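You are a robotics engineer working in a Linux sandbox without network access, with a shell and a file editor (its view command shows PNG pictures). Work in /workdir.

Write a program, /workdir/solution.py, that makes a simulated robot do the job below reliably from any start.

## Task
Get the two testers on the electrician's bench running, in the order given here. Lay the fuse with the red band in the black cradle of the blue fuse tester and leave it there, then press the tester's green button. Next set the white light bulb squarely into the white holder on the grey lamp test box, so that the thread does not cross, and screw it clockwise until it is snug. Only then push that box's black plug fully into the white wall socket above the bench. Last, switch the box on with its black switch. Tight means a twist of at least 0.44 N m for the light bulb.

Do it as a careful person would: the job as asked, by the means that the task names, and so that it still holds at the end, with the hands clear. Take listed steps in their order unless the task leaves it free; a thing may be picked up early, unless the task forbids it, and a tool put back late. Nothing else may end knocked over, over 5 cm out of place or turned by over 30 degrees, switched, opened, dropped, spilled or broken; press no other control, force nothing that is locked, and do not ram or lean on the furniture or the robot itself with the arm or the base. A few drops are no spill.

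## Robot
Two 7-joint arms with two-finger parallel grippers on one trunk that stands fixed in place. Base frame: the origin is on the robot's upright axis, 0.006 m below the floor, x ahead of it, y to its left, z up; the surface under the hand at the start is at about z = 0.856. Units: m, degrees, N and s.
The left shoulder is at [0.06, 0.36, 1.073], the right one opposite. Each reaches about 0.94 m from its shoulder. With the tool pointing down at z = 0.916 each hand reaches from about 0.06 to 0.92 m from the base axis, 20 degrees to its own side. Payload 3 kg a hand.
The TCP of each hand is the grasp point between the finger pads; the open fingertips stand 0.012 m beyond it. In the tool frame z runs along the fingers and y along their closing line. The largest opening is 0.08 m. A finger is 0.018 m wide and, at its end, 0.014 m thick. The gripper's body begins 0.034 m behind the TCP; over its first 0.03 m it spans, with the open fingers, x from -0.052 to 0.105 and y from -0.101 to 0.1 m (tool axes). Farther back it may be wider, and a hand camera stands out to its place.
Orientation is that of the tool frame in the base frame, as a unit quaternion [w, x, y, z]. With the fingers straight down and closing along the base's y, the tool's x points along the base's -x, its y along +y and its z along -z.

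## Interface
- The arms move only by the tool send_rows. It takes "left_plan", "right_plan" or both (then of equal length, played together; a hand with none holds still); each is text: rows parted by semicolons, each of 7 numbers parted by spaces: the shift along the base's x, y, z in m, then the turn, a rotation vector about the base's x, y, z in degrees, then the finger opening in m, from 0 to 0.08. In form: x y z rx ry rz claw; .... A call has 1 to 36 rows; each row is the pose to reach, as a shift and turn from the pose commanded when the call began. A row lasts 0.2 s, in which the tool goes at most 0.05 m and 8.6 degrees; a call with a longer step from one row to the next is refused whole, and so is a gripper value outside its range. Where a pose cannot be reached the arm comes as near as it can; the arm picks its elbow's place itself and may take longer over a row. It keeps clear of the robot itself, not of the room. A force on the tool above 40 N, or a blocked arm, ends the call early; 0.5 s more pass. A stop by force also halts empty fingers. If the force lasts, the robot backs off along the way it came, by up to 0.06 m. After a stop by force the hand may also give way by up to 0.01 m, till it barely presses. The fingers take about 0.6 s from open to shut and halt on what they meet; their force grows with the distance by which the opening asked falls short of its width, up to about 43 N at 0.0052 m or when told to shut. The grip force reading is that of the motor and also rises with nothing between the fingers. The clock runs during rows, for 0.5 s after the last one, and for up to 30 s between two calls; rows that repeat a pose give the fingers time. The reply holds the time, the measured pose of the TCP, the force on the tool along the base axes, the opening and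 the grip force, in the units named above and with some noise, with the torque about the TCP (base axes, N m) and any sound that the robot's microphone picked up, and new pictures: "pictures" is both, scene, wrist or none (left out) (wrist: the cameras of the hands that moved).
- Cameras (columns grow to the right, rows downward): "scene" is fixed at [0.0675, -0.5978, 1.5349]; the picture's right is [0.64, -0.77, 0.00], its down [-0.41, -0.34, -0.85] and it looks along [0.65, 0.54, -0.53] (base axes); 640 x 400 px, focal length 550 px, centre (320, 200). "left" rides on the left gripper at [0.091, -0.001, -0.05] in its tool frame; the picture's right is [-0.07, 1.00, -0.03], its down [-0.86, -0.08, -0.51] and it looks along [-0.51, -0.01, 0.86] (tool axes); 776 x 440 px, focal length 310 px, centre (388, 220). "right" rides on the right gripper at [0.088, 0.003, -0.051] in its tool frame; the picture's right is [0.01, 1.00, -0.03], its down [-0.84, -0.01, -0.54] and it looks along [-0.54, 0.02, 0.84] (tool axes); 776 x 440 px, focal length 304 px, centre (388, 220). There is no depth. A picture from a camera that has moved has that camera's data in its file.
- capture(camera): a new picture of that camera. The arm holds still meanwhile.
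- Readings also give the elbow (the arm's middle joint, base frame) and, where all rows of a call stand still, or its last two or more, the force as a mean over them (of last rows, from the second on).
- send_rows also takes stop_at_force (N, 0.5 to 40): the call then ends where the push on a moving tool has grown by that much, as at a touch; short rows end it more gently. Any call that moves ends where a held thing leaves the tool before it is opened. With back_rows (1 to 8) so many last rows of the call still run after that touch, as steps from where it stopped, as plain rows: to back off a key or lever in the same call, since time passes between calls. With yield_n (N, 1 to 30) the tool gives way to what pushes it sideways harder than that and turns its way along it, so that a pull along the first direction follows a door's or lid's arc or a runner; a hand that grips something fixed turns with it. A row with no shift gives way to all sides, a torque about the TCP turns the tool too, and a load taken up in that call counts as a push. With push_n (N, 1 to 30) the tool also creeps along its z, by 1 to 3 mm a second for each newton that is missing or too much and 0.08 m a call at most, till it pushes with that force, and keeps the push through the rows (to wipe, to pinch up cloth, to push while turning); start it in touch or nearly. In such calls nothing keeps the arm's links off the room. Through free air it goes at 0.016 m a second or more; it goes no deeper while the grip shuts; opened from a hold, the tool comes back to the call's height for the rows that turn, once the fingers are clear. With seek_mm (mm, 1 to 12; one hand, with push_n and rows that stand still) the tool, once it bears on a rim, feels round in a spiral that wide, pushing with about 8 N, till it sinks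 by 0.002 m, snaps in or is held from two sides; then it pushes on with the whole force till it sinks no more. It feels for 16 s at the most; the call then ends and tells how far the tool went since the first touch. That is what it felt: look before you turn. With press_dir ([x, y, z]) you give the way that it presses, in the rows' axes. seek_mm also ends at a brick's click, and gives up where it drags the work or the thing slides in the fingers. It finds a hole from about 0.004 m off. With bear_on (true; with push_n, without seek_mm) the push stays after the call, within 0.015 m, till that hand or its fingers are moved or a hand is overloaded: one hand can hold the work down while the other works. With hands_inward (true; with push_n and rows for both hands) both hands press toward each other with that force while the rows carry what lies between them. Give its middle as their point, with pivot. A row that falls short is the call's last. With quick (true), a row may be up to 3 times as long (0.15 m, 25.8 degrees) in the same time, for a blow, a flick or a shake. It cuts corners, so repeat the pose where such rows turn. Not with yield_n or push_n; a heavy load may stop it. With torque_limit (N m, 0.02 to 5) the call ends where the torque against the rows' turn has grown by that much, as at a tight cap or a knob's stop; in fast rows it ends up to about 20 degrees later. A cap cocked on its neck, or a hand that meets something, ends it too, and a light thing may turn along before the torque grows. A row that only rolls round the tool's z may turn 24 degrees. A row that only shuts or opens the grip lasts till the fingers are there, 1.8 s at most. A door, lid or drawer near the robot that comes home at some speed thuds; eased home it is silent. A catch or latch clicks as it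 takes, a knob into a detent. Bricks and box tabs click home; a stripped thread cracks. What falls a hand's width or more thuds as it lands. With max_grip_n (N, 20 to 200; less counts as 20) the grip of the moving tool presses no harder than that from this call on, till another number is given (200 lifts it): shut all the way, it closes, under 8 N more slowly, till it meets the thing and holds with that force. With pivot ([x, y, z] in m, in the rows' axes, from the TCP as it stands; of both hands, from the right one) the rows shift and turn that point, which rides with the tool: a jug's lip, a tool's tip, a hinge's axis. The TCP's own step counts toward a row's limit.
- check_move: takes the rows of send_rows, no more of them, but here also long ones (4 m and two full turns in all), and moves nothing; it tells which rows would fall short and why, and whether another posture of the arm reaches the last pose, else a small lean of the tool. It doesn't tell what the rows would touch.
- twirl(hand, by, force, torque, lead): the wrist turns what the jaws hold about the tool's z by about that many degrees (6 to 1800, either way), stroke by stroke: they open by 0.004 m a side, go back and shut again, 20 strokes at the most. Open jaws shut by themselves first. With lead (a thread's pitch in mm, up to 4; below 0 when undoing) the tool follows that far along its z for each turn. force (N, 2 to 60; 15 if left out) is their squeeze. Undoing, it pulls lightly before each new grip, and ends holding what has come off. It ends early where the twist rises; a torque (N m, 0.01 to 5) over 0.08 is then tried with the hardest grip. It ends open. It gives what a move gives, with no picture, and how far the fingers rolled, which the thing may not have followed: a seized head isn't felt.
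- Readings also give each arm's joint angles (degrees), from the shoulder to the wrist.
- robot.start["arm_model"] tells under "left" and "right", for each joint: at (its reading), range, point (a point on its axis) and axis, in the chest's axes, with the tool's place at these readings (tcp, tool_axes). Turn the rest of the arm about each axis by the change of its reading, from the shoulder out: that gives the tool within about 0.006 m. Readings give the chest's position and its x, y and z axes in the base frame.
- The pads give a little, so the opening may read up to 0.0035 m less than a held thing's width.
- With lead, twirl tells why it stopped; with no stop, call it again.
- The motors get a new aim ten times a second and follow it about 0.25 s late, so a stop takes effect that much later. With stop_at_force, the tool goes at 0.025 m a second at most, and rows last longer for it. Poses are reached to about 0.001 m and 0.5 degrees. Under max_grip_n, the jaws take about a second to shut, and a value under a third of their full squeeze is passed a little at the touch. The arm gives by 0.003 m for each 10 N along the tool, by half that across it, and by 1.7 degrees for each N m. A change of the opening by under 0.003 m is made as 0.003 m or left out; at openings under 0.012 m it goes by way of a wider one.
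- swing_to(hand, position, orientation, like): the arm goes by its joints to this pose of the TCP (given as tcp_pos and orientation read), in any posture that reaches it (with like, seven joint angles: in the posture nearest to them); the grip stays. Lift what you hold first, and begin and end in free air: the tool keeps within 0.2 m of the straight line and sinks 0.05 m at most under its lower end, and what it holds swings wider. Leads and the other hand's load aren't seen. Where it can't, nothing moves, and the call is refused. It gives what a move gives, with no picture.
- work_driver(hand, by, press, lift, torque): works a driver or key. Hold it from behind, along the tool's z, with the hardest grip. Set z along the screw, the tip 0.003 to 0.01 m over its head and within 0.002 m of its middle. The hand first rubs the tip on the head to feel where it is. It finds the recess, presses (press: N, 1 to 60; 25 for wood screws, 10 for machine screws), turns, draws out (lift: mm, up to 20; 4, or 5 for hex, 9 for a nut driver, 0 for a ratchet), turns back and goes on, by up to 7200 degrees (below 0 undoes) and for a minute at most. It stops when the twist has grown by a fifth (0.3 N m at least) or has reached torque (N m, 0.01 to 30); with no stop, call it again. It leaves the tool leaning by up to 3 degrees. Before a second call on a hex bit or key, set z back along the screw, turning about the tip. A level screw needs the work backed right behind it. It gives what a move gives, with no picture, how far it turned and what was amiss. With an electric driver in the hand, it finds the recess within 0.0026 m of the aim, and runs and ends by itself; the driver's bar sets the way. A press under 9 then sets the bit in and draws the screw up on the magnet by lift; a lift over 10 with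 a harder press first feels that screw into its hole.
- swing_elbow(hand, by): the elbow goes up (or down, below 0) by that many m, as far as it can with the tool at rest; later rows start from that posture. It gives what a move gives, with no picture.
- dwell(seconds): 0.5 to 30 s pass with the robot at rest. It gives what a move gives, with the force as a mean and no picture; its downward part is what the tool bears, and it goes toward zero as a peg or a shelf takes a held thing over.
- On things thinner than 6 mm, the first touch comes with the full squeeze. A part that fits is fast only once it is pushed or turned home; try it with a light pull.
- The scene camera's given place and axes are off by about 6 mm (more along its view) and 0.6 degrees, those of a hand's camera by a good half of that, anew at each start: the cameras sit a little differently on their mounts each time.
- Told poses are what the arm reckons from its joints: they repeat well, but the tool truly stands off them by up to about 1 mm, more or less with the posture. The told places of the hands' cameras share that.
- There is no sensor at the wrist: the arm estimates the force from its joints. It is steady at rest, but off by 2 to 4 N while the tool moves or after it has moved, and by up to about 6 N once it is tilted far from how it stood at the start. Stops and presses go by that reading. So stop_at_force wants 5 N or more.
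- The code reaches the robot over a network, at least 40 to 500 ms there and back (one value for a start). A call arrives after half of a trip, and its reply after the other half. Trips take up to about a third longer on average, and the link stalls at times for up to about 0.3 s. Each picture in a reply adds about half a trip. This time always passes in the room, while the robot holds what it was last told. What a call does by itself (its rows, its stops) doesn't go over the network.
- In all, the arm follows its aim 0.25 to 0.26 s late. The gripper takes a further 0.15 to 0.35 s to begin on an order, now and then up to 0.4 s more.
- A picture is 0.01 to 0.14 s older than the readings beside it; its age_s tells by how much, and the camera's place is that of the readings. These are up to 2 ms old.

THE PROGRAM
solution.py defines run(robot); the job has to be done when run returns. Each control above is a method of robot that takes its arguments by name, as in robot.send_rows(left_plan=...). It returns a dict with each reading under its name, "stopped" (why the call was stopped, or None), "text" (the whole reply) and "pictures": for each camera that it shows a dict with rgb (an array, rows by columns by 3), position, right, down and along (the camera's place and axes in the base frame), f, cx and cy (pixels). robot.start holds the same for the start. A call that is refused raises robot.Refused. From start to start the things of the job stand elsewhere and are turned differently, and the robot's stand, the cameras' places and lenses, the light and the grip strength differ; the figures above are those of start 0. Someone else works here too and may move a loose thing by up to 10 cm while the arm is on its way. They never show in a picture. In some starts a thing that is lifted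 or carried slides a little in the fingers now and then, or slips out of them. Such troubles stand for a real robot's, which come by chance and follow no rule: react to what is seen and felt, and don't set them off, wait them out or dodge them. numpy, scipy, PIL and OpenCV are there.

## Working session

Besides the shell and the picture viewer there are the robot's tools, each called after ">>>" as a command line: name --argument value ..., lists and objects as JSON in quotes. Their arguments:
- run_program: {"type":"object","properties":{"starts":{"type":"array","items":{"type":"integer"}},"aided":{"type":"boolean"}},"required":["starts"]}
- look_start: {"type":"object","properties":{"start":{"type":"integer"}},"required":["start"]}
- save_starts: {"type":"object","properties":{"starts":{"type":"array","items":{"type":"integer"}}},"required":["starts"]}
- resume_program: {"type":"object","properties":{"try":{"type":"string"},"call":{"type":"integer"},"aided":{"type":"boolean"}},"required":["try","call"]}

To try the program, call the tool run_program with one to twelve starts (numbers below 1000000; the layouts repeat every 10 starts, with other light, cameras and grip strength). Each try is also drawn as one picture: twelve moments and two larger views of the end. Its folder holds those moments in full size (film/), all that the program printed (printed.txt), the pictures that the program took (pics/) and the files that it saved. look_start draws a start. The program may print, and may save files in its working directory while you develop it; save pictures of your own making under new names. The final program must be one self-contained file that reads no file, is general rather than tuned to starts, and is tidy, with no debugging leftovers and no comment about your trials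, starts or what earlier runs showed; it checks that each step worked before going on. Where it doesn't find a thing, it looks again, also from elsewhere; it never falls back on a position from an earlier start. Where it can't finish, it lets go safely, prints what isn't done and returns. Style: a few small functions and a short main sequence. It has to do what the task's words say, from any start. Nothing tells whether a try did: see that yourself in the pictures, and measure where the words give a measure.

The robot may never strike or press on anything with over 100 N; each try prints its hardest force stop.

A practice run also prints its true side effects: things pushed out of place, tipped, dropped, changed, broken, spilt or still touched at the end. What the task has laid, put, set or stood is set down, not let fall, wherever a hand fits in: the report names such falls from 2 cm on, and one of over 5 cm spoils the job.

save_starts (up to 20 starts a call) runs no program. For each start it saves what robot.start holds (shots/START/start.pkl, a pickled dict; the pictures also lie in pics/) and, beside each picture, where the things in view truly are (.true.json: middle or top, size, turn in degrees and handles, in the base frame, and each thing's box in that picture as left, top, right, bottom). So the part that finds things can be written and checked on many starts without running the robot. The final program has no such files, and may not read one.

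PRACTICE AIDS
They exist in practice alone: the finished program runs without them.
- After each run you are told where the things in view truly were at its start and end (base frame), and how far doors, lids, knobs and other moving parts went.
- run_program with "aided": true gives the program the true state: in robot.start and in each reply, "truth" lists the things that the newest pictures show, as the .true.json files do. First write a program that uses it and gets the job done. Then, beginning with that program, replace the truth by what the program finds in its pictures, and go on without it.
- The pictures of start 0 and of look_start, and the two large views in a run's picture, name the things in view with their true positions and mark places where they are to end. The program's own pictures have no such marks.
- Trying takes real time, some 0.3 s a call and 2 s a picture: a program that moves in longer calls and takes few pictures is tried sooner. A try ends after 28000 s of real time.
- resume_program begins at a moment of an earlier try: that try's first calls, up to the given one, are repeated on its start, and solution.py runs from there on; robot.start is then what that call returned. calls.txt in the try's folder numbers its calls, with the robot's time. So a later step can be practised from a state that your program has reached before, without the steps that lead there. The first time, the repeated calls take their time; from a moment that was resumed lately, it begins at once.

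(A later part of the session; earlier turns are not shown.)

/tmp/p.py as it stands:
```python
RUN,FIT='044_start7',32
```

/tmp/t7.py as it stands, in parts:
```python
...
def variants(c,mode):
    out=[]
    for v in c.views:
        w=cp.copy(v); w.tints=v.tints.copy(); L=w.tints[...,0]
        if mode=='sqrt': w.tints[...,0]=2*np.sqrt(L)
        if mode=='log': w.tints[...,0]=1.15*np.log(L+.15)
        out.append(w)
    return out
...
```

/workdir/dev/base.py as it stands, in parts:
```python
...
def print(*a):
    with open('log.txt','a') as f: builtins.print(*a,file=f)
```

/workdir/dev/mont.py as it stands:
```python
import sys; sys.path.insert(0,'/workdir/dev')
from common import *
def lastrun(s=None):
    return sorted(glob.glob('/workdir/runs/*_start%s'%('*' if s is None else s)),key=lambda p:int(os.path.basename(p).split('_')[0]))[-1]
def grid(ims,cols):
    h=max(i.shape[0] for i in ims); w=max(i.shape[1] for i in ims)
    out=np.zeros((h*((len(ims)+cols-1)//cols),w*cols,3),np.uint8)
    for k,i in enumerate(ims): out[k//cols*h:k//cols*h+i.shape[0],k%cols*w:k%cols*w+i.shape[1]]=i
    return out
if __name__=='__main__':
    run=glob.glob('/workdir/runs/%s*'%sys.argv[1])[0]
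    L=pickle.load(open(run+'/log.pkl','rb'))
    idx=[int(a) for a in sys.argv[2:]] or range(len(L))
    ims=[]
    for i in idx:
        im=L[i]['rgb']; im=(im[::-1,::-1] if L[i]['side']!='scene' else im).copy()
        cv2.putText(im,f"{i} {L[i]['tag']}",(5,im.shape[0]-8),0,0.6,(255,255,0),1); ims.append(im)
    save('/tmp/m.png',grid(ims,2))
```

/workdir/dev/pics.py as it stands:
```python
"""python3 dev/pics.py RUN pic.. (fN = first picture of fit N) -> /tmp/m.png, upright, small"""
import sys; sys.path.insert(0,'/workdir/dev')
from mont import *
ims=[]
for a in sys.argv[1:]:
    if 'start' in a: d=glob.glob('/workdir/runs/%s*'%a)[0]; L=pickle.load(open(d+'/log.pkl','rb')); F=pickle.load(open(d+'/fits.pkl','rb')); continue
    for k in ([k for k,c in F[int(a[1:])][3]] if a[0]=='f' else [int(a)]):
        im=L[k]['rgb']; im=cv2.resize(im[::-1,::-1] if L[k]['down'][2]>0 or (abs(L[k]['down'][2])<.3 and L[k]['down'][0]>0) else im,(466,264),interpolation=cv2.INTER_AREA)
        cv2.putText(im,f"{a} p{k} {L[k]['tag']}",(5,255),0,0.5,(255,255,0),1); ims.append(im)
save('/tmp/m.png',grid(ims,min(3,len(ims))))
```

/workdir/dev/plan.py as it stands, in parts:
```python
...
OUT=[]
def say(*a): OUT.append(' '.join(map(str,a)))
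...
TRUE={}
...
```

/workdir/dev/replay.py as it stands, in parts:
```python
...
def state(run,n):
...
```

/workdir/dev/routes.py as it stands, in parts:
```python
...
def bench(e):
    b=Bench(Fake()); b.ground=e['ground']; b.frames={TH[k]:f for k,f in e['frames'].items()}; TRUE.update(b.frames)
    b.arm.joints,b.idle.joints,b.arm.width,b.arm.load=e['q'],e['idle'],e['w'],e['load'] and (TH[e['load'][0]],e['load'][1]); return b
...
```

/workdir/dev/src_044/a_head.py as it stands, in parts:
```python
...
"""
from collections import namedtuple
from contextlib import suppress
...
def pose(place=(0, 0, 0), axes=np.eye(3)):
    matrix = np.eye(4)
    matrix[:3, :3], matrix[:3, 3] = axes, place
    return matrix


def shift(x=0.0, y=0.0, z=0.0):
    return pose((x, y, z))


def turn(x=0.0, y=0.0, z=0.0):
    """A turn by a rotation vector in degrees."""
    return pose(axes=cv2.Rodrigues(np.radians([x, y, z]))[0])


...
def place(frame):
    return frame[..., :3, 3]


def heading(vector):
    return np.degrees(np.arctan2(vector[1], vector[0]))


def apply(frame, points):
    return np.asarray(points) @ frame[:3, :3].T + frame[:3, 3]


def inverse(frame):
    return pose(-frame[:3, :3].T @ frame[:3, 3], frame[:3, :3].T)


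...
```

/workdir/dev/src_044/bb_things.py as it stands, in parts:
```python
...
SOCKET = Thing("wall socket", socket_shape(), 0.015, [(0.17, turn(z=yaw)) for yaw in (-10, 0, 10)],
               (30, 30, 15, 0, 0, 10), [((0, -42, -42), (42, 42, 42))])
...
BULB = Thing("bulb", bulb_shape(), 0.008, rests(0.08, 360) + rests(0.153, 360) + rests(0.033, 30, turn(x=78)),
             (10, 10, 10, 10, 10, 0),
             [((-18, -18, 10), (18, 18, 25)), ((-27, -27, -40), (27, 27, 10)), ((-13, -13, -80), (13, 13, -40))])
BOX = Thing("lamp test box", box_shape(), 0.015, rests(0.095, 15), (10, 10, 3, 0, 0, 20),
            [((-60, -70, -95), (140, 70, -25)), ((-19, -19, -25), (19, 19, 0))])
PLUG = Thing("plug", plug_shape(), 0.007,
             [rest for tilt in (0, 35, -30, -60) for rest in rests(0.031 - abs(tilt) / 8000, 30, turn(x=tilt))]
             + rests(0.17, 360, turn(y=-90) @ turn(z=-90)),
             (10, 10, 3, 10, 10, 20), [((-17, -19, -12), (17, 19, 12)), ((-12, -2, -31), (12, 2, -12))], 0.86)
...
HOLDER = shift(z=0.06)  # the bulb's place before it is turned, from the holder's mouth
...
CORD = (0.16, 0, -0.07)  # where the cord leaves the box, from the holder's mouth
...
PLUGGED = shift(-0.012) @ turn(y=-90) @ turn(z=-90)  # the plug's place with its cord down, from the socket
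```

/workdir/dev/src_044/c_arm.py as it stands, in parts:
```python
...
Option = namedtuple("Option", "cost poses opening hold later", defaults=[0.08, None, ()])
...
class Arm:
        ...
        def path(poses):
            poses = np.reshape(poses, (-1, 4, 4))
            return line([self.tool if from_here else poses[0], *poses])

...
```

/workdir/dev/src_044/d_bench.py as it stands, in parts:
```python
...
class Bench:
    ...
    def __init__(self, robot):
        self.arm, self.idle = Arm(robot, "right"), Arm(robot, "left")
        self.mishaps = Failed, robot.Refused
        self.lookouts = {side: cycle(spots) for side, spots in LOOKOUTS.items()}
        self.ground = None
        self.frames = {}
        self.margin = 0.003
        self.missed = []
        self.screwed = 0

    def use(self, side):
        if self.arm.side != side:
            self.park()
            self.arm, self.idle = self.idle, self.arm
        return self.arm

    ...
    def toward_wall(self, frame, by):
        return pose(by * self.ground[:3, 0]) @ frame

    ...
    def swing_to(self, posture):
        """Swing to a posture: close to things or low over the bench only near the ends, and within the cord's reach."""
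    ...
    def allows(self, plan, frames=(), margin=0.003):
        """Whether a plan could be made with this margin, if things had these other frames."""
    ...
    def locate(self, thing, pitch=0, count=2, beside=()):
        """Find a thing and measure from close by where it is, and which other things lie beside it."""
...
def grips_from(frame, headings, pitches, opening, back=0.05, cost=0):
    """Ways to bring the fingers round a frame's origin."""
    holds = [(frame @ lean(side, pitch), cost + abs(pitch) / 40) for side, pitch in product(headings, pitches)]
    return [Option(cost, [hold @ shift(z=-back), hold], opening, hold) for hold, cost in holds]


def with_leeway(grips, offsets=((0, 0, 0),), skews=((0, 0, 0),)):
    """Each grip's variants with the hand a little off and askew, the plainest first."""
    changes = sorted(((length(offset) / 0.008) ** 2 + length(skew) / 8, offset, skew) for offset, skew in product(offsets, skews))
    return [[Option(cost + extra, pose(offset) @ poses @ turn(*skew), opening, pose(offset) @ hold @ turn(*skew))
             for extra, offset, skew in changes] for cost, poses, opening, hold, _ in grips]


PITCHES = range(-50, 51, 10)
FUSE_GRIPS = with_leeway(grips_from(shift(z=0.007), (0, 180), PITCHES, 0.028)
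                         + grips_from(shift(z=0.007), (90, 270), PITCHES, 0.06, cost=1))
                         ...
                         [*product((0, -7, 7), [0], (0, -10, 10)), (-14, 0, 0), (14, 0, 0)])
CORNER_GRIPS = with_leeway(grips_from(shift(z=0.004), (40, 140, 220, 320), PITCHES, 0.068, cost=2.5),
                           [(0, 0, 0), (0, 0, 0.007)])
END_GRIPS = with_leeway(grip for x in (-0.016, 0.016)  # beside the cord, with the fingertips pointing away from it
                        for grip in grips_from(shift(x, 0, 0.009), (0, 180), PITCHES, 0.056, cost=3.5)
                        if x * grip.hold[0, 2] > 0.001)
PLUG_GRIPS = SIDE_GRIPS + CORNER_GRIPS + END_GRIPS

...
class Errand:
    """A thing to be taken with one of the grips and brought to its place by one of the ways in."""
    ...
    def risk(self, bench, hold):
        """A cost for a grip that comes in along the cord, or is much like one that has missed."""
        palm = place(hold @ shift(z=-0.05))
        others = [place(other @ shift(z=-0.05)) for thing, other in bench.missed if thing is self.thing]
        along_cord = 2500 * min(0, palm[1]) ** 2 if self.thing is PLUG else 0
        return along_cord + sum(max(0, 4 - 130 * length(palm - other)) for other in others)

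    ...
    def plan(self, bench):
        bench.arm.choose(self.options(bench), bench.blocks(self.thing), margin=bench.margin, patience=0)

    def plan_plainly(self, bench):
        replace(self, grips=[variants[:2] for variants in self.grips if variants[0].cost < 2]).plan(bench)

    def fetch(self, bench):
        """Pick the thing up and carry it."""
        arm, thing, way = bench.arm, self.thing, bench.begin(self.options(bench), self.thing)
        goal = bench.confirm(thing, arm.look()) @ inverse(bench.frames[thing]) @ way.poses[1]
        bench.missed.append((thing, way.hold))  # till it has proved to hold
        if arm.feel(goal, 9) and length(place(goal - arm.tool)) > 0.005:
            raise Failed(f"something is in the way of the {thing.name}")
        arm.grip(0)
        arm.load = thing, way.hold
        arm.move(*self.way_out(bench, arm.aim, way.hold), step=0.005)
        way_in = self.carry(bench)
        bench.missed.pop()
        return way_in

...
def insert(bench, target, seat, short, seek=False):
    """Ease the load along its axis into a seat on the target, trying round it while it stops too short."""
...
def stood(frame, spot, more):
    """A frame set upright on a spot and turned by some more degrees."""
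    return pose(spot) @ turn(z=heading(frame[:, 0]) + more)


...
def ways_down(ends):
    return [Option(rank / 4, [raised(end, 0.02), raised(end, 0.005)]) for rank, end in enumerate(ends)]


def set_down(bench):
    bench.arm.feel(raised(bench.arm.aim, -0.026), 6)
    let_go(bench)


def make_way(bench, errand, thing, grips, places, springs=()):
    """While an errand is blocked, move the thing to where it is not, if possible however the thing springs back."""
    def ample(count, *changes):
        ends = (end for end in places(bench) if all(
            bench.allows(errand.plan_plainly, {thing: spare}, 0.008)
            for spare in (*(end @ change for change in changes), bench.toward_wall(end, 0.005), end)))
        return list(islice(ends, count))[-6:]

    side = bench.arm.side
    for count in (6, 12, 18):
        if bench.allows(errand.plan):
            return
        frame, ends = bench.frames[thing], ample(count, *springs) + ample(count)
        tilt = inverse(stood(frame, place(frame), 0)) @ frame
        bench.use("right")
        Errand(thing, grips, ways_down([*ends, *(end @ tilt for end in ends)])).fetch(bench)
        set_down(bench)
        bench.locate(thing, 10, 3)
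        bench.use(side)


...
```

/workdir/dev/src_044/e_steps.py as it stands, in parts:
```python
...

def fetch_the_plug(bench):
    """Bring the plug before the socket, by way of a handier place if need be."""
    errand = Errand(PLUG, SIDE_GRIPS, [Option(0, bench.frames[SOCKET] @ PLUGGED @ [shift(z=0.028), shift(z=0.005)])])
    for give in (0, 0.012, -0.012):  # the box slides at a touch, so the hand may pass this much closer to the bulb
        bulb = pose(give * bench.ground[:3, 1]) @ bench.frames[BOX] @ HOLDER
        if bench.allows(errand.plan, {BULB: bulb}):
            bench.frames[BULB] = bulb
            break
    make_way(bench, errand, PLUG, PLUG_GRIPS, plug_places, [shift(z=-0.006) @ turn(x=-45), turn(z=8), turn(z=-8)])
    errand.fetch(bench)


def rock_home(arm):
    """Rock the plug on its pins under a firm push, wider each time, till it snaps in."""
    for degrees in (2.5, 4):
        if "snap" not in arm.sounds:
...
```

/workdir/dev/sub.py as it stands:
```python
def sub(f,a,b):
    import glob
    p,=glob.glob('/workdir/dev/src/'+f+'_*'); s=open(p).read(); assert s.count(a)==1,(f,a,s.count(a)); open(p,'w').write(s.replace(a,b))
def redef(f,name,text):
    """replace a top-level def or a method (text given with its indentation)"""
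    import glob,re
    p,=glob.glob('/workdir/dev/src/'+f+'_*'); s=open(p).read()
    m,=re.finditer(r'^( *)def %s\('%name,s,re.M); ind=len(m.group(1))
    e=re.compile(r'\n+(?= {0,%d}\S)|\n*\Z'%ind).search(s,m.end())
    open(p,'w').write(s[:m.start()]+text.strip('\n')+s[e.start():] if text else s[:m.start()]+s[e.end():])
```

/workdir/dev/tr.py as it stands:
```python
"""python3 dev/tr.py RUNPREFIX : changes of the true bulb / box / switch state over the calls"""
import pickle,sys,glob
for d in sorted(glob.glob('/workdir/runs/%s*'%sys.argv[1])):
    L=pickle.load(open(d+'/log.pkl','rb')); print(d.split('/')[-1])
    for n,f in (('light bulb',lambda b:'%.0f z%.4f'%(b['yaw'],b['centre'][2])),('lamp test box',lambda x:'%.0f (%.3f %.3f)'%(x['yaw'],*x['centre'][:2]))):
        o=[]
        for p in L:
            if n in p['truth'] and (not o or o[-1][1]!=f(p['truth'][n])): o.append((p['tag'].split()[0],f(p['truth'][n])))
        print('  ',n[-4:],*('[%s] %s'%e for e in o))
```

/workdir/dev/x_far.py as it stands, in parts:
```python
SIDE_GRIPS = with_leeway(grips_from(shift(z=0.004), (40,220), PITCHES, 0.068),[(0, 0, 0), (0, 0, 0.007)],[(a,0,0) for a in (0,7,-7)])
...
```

```bash
cd /workdir && W=150 dev/lg 046 '^[!]|FAILED|chose|slide|route|fit plug' | head -40; python3 dev/tr.py 046 | grep box; python3 dev/pics.py 046_start7 6 7 8 11 12 13
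```

```text
=== 046_start7
# route 1650 rigour 0.69 8
#1 [22] fit plug sup 0.70 ev 149 err [-0.3 0.2 -1.5] yaw -59 tilt 3.2 (true -59 2)
# chose cost 0.8 -28/19/-0.3 -> -11/103/-0.6 gap 10 11 open 0.068
# slide [0.7 0.5 -0.6] [0. -0.3 -0.] w 0.0538
# chose cost 0.0 -11/103/-0.6 -> -11/103/-0.6 gap 12 open 0.064
# slide [-0.1 -0.1 0.1] [-0. 0.3 -0.] w 0.0538
# slide [-0. 0.1 -0.] [-0. 0.1 -0.] w 0.0538
!46 r t 406.6 [0.9175, -0.3294, 1.0136] F [-3.2, 0.6, -2.8] M [-0.07, 0.47, 0.41] w 0.0538 {'force': 6} 
!47 r t 412.4 [0.9308, -0.3264, 1.0116] F [-2.4, 0.8, -2.6] M [-0.16, 0.36, 0.29] w 0.0538 {'push_n': 12, 'seek_mm': 6} 
# slide [-0.2 0.2 0.2] [0. 0.3 -0.] w 0.0538
!49 r t 418.4 [0.9373, -0.326, 1.0121] F [-31.5, -5.1, 1.8] M [-0.17, 1.16, -0.27] w 0.0538 {'push_n': 30} snap 
#8 [66] fit plug sup 0.70 ev 156 err [-0.5 0.6 -0.8] yaw -86 tilt 90.3 (true -85 90)
# chose cost 0.1 -24/45/0.7 -> -24/9/0.2 gap 17 open 0.030
!91 r t 485.3 [0.741, -0.1224, 0.8809] F [-1.1, 1.2, -1.1] M [-0.27, 0.11, 0.13] w 0.0298 click 
    box [0] -118 (0.840 -0.118) [43] -114 (0.849 -0.117) [98] -114 (0.849 -0.116)
```

View /tmp/m.png

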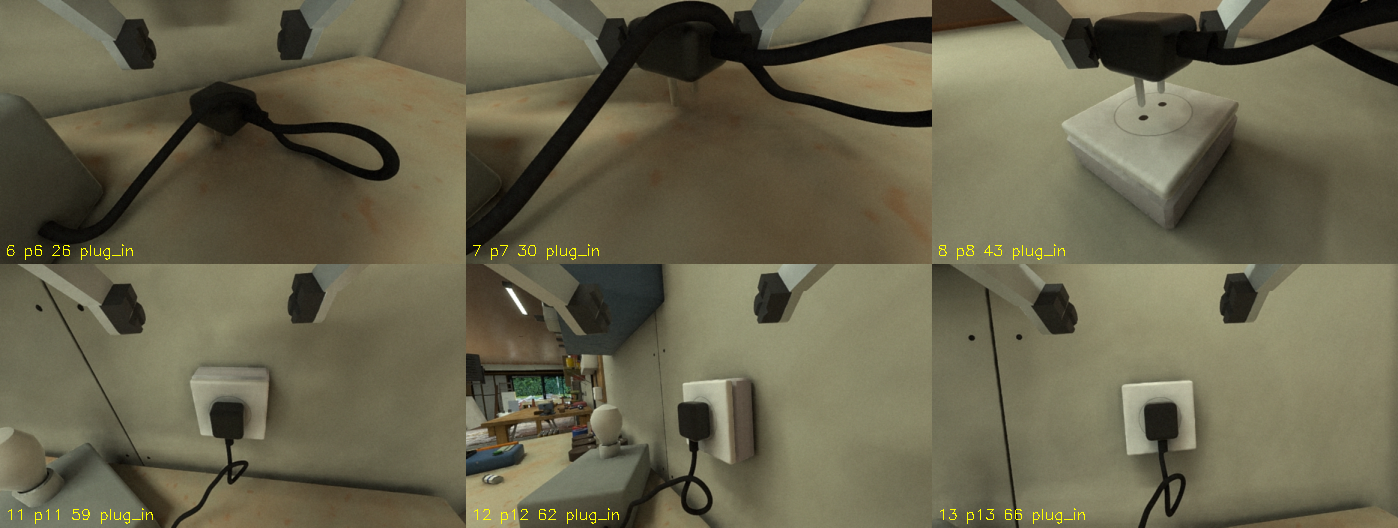

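```bash
cd /workdir && python3 - <<'E'
import sys; sys.path.insert(0,'dev')
from sub import *
sub('d','''CORNER_GRIPS = with_leeway(grips_from(shift(z=0.004), (40, 140, 220, 320), PITCHES, 0.068, cost=2.5),
                           [(0, 0, 0), (0, 0, 0.007)])
''','')
sub('d','''PLUG_GRIPS = SIDE_GRIPS + CORNER_GRIPS + END_GRIPS''','''PLUG_GRIPS = SIDE_GRIPS + corner_grips(40, 2.5) + corner_grips(-40, 2.5) + END_GRIPS''')
sub('d','''PITCHES = range(-50, 51, 10)
''','''def corner_grips(side, cost):
    """Ways to take the plug across two of its corners."""
    return with_leeway(grips_from(shift(z=0.004), (side, side + 180), PITCHES, 0.068, cost=cost),
                       [(0, 0, 0), (0, 0, 0.007)], product((0, -7, 7), [0], [0]))


PITCHES = range(-50, 51, 10)
''')
redef('d','plan_plainly','''
    def plan_plainly(self, bench):
        least = min(variants[0].cost for variants in self.grips)
        replace(self, grips=[variants[:2] for variants in self.grips if variants[0].cost < least + 2]).plan(bench)
''')
redef('d','make_way','''
def make_way(bench, errand, thing, grips, places):
    """While an errand is blocked, move the thing to where it is not, if possible however the thing springs back."""
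    def works(end):
        return bench.allows(errand.plan_plainly, {thing: end}, 0.008)

    def doubts(end):
        back = heading((inverse(end) @ frame)[:, 0])
        spares = [*(end @ turn(z=share * back) for share in (0.3, 0.6, 1)), bench.toward_wall(end, 0.02)]
        return sum(not works(spare) for spare in spares)

    side = bench.arm.side
    for _ in range(3):
        if bench.allows(errand.plan):
            return
        frame = bench.frames[thing]
        ends = sorted(islice(filter(works, places(bench)), 24), key=doubts)[:12]
        tilt = inverse(stood(frame, place(frame), 0)) @ frame
        bench.use("right")
        Errand(thing, grips, ways_down([*ends, *(end @ tilt for end in ends)])).fetch(bench)
        set_down(bench)
        bench.locate(thing, 10, 3)
        bench.use(side)
''')
redef('e','fetch_the_plug','''
def fetch_the_plug(bench):
    """Bring the plug before the socket, by way of a handier place if need be."""
    errand = Errand(PLUG, SIDE_GRIPS, [Option(0, bench.frames[SOCKET] @ PLUGGED @ [shift(z=0.028), shift(z=0.005)])])
    for give in (0, 0.012, -0.012):  # the box slides at a touch, so the hand may pass this much closer to the bulb
        bulb = pose(give * bench.ground[:3, 1]) @ bench.frames[BOX] @ HOLDER
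        if bench.allows(errand.plan, {BULB: bulb}):
            bench.frames[BULB] = bulb
            break
    beside, behind, _ = apply(inverse(bench.frames[PLUG]) @ bench.frames[BOX], CORD)
    if behind > -abs(beside) / 2 and (bench.missed[PLUG] or not bench.allows(errand.plan)):
        errand.grips = corner_grips(-np.copysign(40, beside), -4) + SIDE_GRIPS  # clear of a cord that comes past it
    make_way(bench, errand, PLUG, PLUG_GRIPS, plug_places)
    errand.fetch(bench)
''')
sub('d','self.missed = []','self.missed = defaultdict(list)')
sub('d','''        others = [place(other @ shift(z=-0.05)) for thing, other in bench.missed if thing is self.thing]
''','')
sub('d','''        palm = place(hold @ shift(z=-0.05))
''','''        palm, *others = place([hold, *bench.missed[self.thing]] @ shift(z=-0.05))
''')
sub('d','bench.missed.append((thing, way.hold))','bench.missed[thing].append(way.hold)')
sub('d','bench.missed.pop()','bench.missed[thing].pop()')
E
sed -n 1,25p dev/src/a_head.py; sed -i 's/^from collections import namedtuple/from collections import defaultdict, namedtuple/' dev/src/a_head.py
dev/mk; cat > dev/jit.py <<'E'
"""python3 dev/jit.py RUN:fit count : plan the plug from a recorded state, jittered"""
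import sys; sys.path.insert(0,'/workdir/dev')
from replay import *
run,n=sys.argv[1].split(':'); r=np.random.default_rng(0)
for k in range(int(sys.argv[2])):
    b,F=state(run,int(n)); u=lambda s:r.uniform(-s,s,3)*(k>0)
    b.frames[PLUG]=TRUE[PLUG]=pose(u(.002)*(1,1,0))@b.frames[PLUG]@turn(*u(3))
    b.frames[BULB]=b.frames[BOX]@HOLDER; b.arm.robot.w=.04; b.arm.robot.swing_to('right',0,0,np.degrees(b.arm.joints)); OUT.clear(); t=time.time()
    try: fetch_the_plug(b)
    except Failed as e: say('FAILED',e)
    print(run,*[o for o in OUT if o[0]!='<'],'%.0fs'%(time.time()-t),flush=True)
E
(python3 dev/jit.py 044_start7:28 8 & python3 dev/jit.py 042_start7:11 8; wait; python3 dev/jit.py 044_start2:28 3 &  python3 dev/jit.py 043_start14:12 3; wait) | sort
```

```text
"""Test a fuse, then fit a bulb into the lamp test box, plug the box in and switch it on.

Poses are 4 x 4 matrices in the base frame. Things are found by fitting their outlines
to the hand cameras' pictures; moves are chosen against a simple model of the room.
"""
from collections import namedtuple
from contextlib import suppress
from copy import copy
from dataclasses import dataclass, replace
from functools import cache, partial, reduce
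from itertools import cycle, islice, product
from operator import itemgetter, mul

import cv2
import numpy as np
from scipy.spatial import ConvexHull
from scipy.spatial.transform import Rotation


class Failed(Exception):
    """An attempt at a step did not work."""


class Blocked(Failed):
    """No clear way was found for a move."""
042_start7 [c4.0 -10/35/-0.6>-79/20/-0.3 gap11/12 o56 1s] put plug [-0.14  0.01] -84 [c-3.8 141/10/+0.2>12/84/-0.6 gap39/39 o68 1s] 9s
042_start7 [c4.0 -4/23/-0.4>-79/10/-0.2 gap12/37 o56 1s] put plug [-0.14  0.01] -83 [c-3.8 141/10/+0.2>12/84/-0.6 gap39/39 o68 1s] 9s
042_start7 [c4.0 -5/22/-0.4>-83/10/-0.2 gap12/37 o56 0s] put plug [-0.14  0.01] -87 [c-3.8 137/10/+0.2>12/84/-0.6 gap38/39 o68 0s] 9s
042_start7 [c4.2 -16/43/-0.7>-80/30/-0.5 gap10/13 o56 0s] put plug [-0.11  0.01] -84 [c-3.2 -40/20/+0.3>-11/103/+0.6 gap14/36 o68 1s] 9s
042_start7 [c4.2 -18/42/-0.7>-79/30/-0.5 gap12/14 o56 0s] put plug [-0.11  0.01] -83 [c-3.2 -39/20/+0.3>-11/103/+0.6 gap15/36 o68 0s] 9s
042_start7 [c4.5 -15/43/-0.7>-81/30/-0.5 gap10/15 o56 0s] put plug [-0.14  0.01] -86 [c-3.8 139/10/+0.2>12/84/-0.6 gap39/39 o68 1s] 10s
042_start7 [c4.5 -18/41/-0.7>-79/30/-0.5 gap12/13 o56 0s] put plug [-0.11  0.01] -84 [c-3.2 -39/20/+0.3>-11/103/+0.6 gap14/36 o68 1s] 9s
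042_start7 [c4.5 -18/43/-0.7>-81/30/-0.5 gap9/15 o56 0s] put plug [-0.14  0.01] -86 [c-3.8 139/10/+0.2>12/84/-0.6 gap39/39 o68 1s] 10s
043_start14 [c3.8 14/22/-0.3>64/30/-0.5 gap9/31 o68 0s] put plug [-0.14  0.01] 99 [c-3.2 144/20/+0.3>-10/103/+0.6 gap23/36 o68 1s] 12s
043_start14 [c4.0 -3/28/-0.4>65/40/-0.6 gap15/11 o68 0s] put plug [-0.14  0.01] 100 [c-3.2 145/20/+0.3>-10/103/+0.6 gap24/36 o68 1s] 10s
043_start14 [c4.0 2/26/-0.4>62/40/-0.6 gap15/11 o68 0s] put plug [-0.14  0.01] 97 [c-3.2 142/20/+0.3>-10/103/+0.6 gap22/36 o68 1s] 11s
044_start2 [c0.0 -23/3/-0.0>-84/0/-0.0 gap53/28 o50 1s] put plug [-0.17 -0.11] -168 [c0.8 96/30/+0.5>-6/60/-0.9 gap47/20 o50 0s] 9s
044_start2 [c0.0 -51/0/-0.0>-51/0/-0.0 gap54/38 o50 1s] put plug [-0.19 -0.11] -135 [c0.8 129/30/+0.5>-6/60/-0.9 gap47/20 o50 0s] 10s
044_start2 [c0.0 86/3/+0.0>-51/0/-0.0 gap53/38 o50 1s] put plug [-0.19 -0.11] -135 [c0.8 129/30/+0.5>-6/60/-0.9 gap47/20 o50 0s] 10s
044_start7 [c4.0 -3/26/-0.4>-78/10/-0.2 gap13/37 o56 1s] put plug [-0.14  0.01] -83 [c-3.8 142/10/+0.2>12/84/-0.6 gap38/39 o68 1s] 9s
044_start7 [c4.0 -4/25/-0.4>-82/10/-0.2 gap12/37 o56 1s] put plug [-0.14  0.01] -87 [c-3.8 138/10/+0.2>12/84/-0.6 gap38/39 o68 0s] 10s
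044_start7 [c4.0 -9/38/-0.6>-78/20/-0.3 gap18/12 o56 1s] put plug [-0.14  0.01] -83 [c-3.8 142/10/+0.2>12/84/-0.6 gap38/39 o68 1s] 10s
044_start7 [c4.2 -11/36/-0.6>-80/20/-0.3 gap11/24 o56 0s] put plug [-0.14  0.01] -85 [c-3.8 140/10/+0.2>12/84/-0.6 gap39/39 o68 1s] 10s
044_start7 [c4.2 -13/36/-0.6>-79/20/-0.3 gap9/25 o56 0s] put plug [-0.14  0.01] -84 [c-3.8 141/10/+0.2>12/84/-0.6 gap39/39 o68 0s] 9s
044_start7 [c4.2 -16/44/-0.7>-79/30/-0.5 gap9/13 o56 0s] put plug [-0.11  0.01] -83 [c-3.2 -39/20/+0.3>-11/103/+0.6 gap15/36 o68 0s] 9s
044_start7 [c4.2 -16/45/-0.7>-78/30/-0.5 gap7/14 o56 0s] put plug [-0.11  0.01] -83 [c-3.2 -38/20/+0.3>-11/103/+0.6 gap16/36 o68 0s] 9s
044_start7 [c4.2 4/22/+0.2>-30/7/-0.0 gap5/21 o68 0s] put plug [-0.11  0.01] -85 [c-3.2 -40/20/+0.3>-11/103/+0.6 gap13/36 o68 1s] 10s
```

```bash
cd /workdir; ls dev dev/src; wc -l dev/src/*.py solution.py; cat dev/mk
```

```text
dev:
ba.py
base.py
cases.py
common.py
crop.py
dbg.py
dbg2.py
e1.py
e2.py
e3.py
e4.py
e5.py
e6.py
e7.py
e8.py
e9.py
e_steps_shove.py
fits.py
jit.py
kin.py
layouts.pkl
lg
mk
mont.py
nofuse.py
pics.py
plan.py
pp
replay.py
restore.py
routes.pkl
routes.py
spans.py
src
src_017
src_020
src_022
src_023
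src_025
src_027
src_033
src_034
src_038
src_038b
src_041
src_044
sub.py
t_cord.py
t_find.py
t_held.py
tr.py
tune1.py
vis.py
way.py
ways.py
why.py
x0.py
x1.py
x_far.py
x_seek.py
x_slide.py

dev/src:
a_head.py
b_vision.py
bb_things.py
c_arm.py
d_bench.py
e_steps.py
   109 dev/src/a_head.py
   194 dev/src/b_vision.py
    93 dev/src/bb_things.py
   313 dev/src/c_arm.py
   416 dev/src/d_bench.py
   240 dev/src/e_steps.py
  1480 solution.py
  2845 total
#!/bin/bash
# usage: dev/mk [extra files]  -> solution.py (with debug hooks);  dev/mk final -> clean
cd /workdir; if [ "$1" = final ]; then cat dev/src/a_* dev/src/b_* dev/src/bb_* dev/src/[c-e]_* > solution.py; else cat dev/src/a_* dev/src/b_* dev/src/bb_* dev/src/[c-e]_* "$@" dev/dbg.py dev/dbg2.py > solution.py; fi; python3 -B -c "import solution"
```

```bash
cd /workdir; sed -n 1,420p dev/src/e_steps.py
```

```text
# ---------------------------------------------------------------- the steps

SNUG = 0.68  # N m: the twist that is asked for, and the noise of its reading on top


def find_the_bench(bench):
    """Draw both hands back, check their cameras and find the wall socket, from which the room is laid out."""
    def lookout(arm, y):
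        return shift(y=y) @ rest_pose(arm) @ turn(*arm.random.uniform(-1, 1, 3) * (0, 5, 12))

    views = []
    for arm in (bench.idle, bench.arm):
        arm.move(lookout(arm, 0))
        arm.calibrate()
    for y in (-0.12, 0.05, 0.22):
        bench.arm.move(lookout(bench.arm, y))
        views.append(bench.arm.look())
    match = SOCKET.fit(views, SOCKET.guesses(views, shift(z=0.856), (0.6, -1), (1.2, 0.2)))
    if not match:
        raise Failed("the wall socket is nowhere to be seen")
    bench.frames[SOCKET], bench.ground = match.frame, raised(match.frame, -0.17)
    bench.notice([BOX, BULB, PLUG], views, place(bench.ground), 0.6)
    bench.survey(BOX, BULB, PLUG)
    bench.ground = raised(bench.locate(SOCKET, 35, 3), -0.17)


def ways_to_cradle(tester):
    return [Option(0, [raised(tester @ CRADLE @ turn(z=end), up) for up in (0.03, 0.009)]) for end in (0, 180)]


def lay_the_fuse(bench):
    def in_cradle():
        fuse = bench.locate(FUSE, beside=(BLUE_FUSE, YELLOW_FUSE))
        return np.all(np.abs(place(inverse(bench.frames[TESTER] @ CRADLE) @ fuse)) < (0.007, 0.011, 0.006))

    arm, errand = bench.use("left"), Errand(FUSE, FUSE_GRIPS, ways_to_cradle(bench.locate(TESTER)))
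    if in_cradle():
        return
    make_way(bench, errand, BULB, BULB_GRIPS, partial(open_places, thing=BULB))
    insert(bench, TESTER, raised(errand.fetch(bench)[-1], -0.009), 0.012)
    arm.move(raised(arm.aim, 0.001))
    let_go(bench)
    if not in_cradle():
        raise Failed("the fuse does not lie in the cradle")


def press_the_button(bench):
    if not press(bench, TESTER, UPRIGHT, [0], (10, 20, 32), "click"):
        raise Failed("the button does not click")


def ways_to_holder(box):
    """Ways to lower the bulb into the holder and to turn it there by a stroke."""
    return [Option(60 / stroke, box @ HOLDER @ turn(z=side) @ [shift(z=0.03), UPRIGHT, turn(z=-stroke)])
            for side, stroke in product(range(0, 360, 30), (70, 50, 35))]


def reach_for_the_bulb(bench, ways):
    """Bring the open hand before the seated bulb; return the poses that take it through the last leg of a way."""
    options = [Option(way.cost + grip.cost, [*way.poses[-2] @ grip.poses, way.poses[-1] @ grip.hold])
               for way, (grip,) in product(ways, BULB_GRIPS)]
    return bench.begin(options, BULB).poses[1:]


def twist(arm, start, end, press):
    """Grip the bulb, press it down and turn it toward a pose till it resists; return by how many degrees."""
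    arm.move(start)
    arm.grip(0)
    arm.move(raised(start, -press))
    arm.play(line([arm.aim, raised(end, -press - 0.001)], degrees=2), torque_limit=SNUG)
    turned = length(difference(start, arm.tool)[1])
    arm.grip(0.074)
    return turned


def screw(bench, start, end):
    """Turn the bulb in strokes till it resists from the start of one. Pressing keeps the box from turning along."""
    for _ in range(20):
        turned = twist(bench.arm, start, end, 0.006 if bench.screwed else 0.001)
        bench.screwed += turned
        if turned < 7:
            break
    else:
        raise Failed("the bulb does not get snug")
    if bench.screwed < 140:
        while bench.screwed > -30:
            bench.screwed -= max(10, twist(bench.arm, end, start, -0.001))
        bench.screwed = 0
        raise Failed("the bulb's thread was crossed")


def fit_the_bulb(bench):
    arm, ways = bench.use("right"), ways_to_holder(bench.locate(BOX))
    bulb = bench.locate(BULB, 15)
    if bulb[2, 2] > 0.95:
        bench.frames[BULB] = pose(place(bulb))
    if bench.screwed:
        start, end = reach_for_the_bulb(bench, ways[:3])
    else:
        _, seat, turned = Errand(BULB, BULB_GRIPS, ways).fetch(bench)
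        insert(bench, BOX, seat, 0.006)
        bulb = bench.frames[BULB] = pose(place(arm.aim @ inverse(arm.load[1])))
        arm.load, start, end = None, arm.aim, bulb @ inverse(seat) @ turned @ inverse(bulb) @ arm.aim
    screw(bench, start, end)
    withdraw(bench, BULB)


def plug_places(bench):
    """Where the plug could stand. One that faces away from the box may have its cord caught, and is turned round."""
    def spans(plug):
        return cord_span(bench.frames[BOX], plug @ [inverse(pose(SLEEVE)), UPRIGHT])

    def snags(end):
        return to_sleeve > to_middle and not spans(end)[1] - 0.01 < spans(end)[0] < to_middle + 0.01

    reached = bench.frames[PLUG], bench.frames[SOCKET] @ PLUGGED
    to_middle, to_sleeve = spans(bench.frames[PLUG])
    ends = [end for end in open_places(bench, PLUG, 0.14, 90) if bench.cord_strain(end, reached) < 0]
    return [end for end in ends if not snags(end)] or ends


def fetch_the_plug(bench):
    """Bring the plug before the socket, by way of a handier place if need be."""
    errand = Errand(PLUG, SIDE_GRIPS, [Option(0, bench.frames[SOCKET] @ PLUGGED @ [shift(z=0.028), shift(z=0.005)])])
    for give in (0, 0.012, -0.012):  # the box slides at a touch, so the hand may pass this much closer to the bulb
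        bulb = pose(give * bench.ground[:3, 1]) @ bench.frames[BOX] @ HOLDER
        if bench.allows(errand.plan, {BULB: bulb}):
            bench.frames[BULB] = bulb
            break
    beside, behind, _ = apply(inverse(bench.frames[PLUG]) @ bench.frames[BOX], CORD)
    if behind > -abs(beside) / 2 and (bench.missed[PLUG] or not bench.allows(errand.plan)):
        errand.grips = corner_grips(-np.copysign(40, beside), -4) + SIDE_GRIPS  # clear of a cord that comes past it
    make_way(bench, errand, PLUG, PLUG_GRIPS, plug_places)
    errand.fetch(bench)


def rock_home(arm):
    """Rock the plug on its pins under a firm push, wider each time, till it snaps in."""
    for degrees in (2.5, 4):
        if "snap" not in arm.sounds:
            pins = arm.aim @ inverse(arm.load[1]) @ shift(z=-0.02)
            tilts = [*lathe([(degrees, 0)] * 2, 12), (0, 0, 0)]
            arm.push([pins @ turn(*tilt) @ inverse(pins) @ arm.aim for tilt in tilts], -pins[:3, 2], 30)


def plug_in(bench):
    def proud():
        """By how much the plug stands out of the socket."""
        plug = inverse(bench.frames[SOCKET] @ PLUGGED) @ bench.locate(PLUG, 25, 3)
        return plug[2, 3] if length(place(plug)) < 0.02 else np.inf

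    if proud() == np.inf:
        fetch_the_plug(bench)
        bench.arm.sounds = ""
        insert(bench, SOCKET, bench.frames[SOCKET] @ PLUGGED, 0.015, seek=True)
        rock_home(bench.arm)
        let_go(bench)
    if "snap" not in bench.arm.sounds or proud() > 0.003:
        if proud() < np.inf:
            press(bench, PLUG, shift(z=0.012), (-20, 20), [38], "snap")
        if proud() > 0.003:
            raise Failed("the plug is not fully in")


def ways_to_switch(box):
    """Ways to pinch the lever and raise it by turning the hand about its pivot."""
    ways = []
    for pitch, roll, twist in product(range(15, 56, 5), (0, 180), (0, -15, 15)):
        pinch = turn(x=25) @ shift(y=-0.025) @ turn(y=twist) @ turn(x=-25) @ lean(90, pitch, roll)
        poses = [pinch @ shift(z=-0.05), *(turn(x=-up) @ pinch for up in range(0, 37, 9))]
        poses.append(shift(y=-0.04, z=0.01) @ poses[-1])
        ways.append(Option(abs(pitch - 40) / 40 + abs(twist) / 10, box @ SWITCH @ poses, 0.03))
    return ways


def plan_switching(bench):
    bench.arm.choose(ways_to_switch(bench.frames[BOX]), bench.blocks(), margin=bench.margin, patience=0)


def ways_to_slide(bench):
    """Small moves of the bulb, and of the box with it, that free the switch; clockwise, so that it stays tight."""
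    box, blocks = bench.frames[BOX], bench.blocks(BOX, BULB, "bench")
    for move, spin in product(lathe([(0.02, 0), (0.033, 0)], 10), (5, 14, 25)):
        end = box @ shift(0.04) @ pose(move) @ turn(z=-spin) @ shift(-0.04)
        if (clearance(swept(BOX.surface(), [end]), blocks) > 0.008 and cord_span(end, bench.frames[PLUG]) < CORD_LENGTH
                and bench.allows(plan_switching, {BOX: end, BULB: end @ HOLDER}, 0.008)):
            yield Option(100 * length(move) + spin / 10, [box @ HOLDER, end @ HOLDER])


def slide_the_box(bench):
    start, end = reach_for_the_bulb(bench, ways_to_slide(bench))
    bench.arm.move(start)
    bench.arm.grip(0)
    bench.arm.feel(end, 15)
    withdraw(bench, BULB)
    bench.frames[BULB] = bench.locate(BOX, 20) @ HOLDER


def switch_on(bench):
    def lit():
        bulb = place(bench.frames[BOX] @ HOLDER)
        return any(view.glows(bulb) for view in bench.look_at(bulb, 0.25, 20, 2, BULB))

    if lit():
        return
    bench.locate(BOX, 20)
    if not bench.allows(plan_switching):
        slide_the_box(bench)
    way = bench.begin(ways_to_switch(bench.frames[BOX]))
    bench.arm.feel(way.poses[1], 8)
    bench.arm.grip(0)
    bench.arm.move(*way.poses[2:-1], step=0.003, degrees=4)
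    bench.arm.grip(way.opening)
    bench.arm.move(way.poses[-1], step=0.01)
    if not lit():
        raise Failed("the bulb does not light")


def persist(step, bench, attempts=5):
    """Try a step till it works; return what went wrong last if it never does."""
    for _ in range(attempts):
        try:
            recover(bench)
            return step(bench)
        except bench.mishaps as error:
            trouble = error
    return trouble


STEPS = [find_the_bench, lay_the_fuse, press_the_button, fit_the_bulb, plug_in, switch_on]


def run(robot):
    bench = Bench(robot)
    for number, step in enumerate(STEPS):
        trouble = persist(step, bench)
        if trouble:
            print(f"Not done, as {trouble}:", ", ".join(left.__name__.replace("_", " ") for left in STEPS[number:]))
            break
    persist(Bench.park, bench)
```

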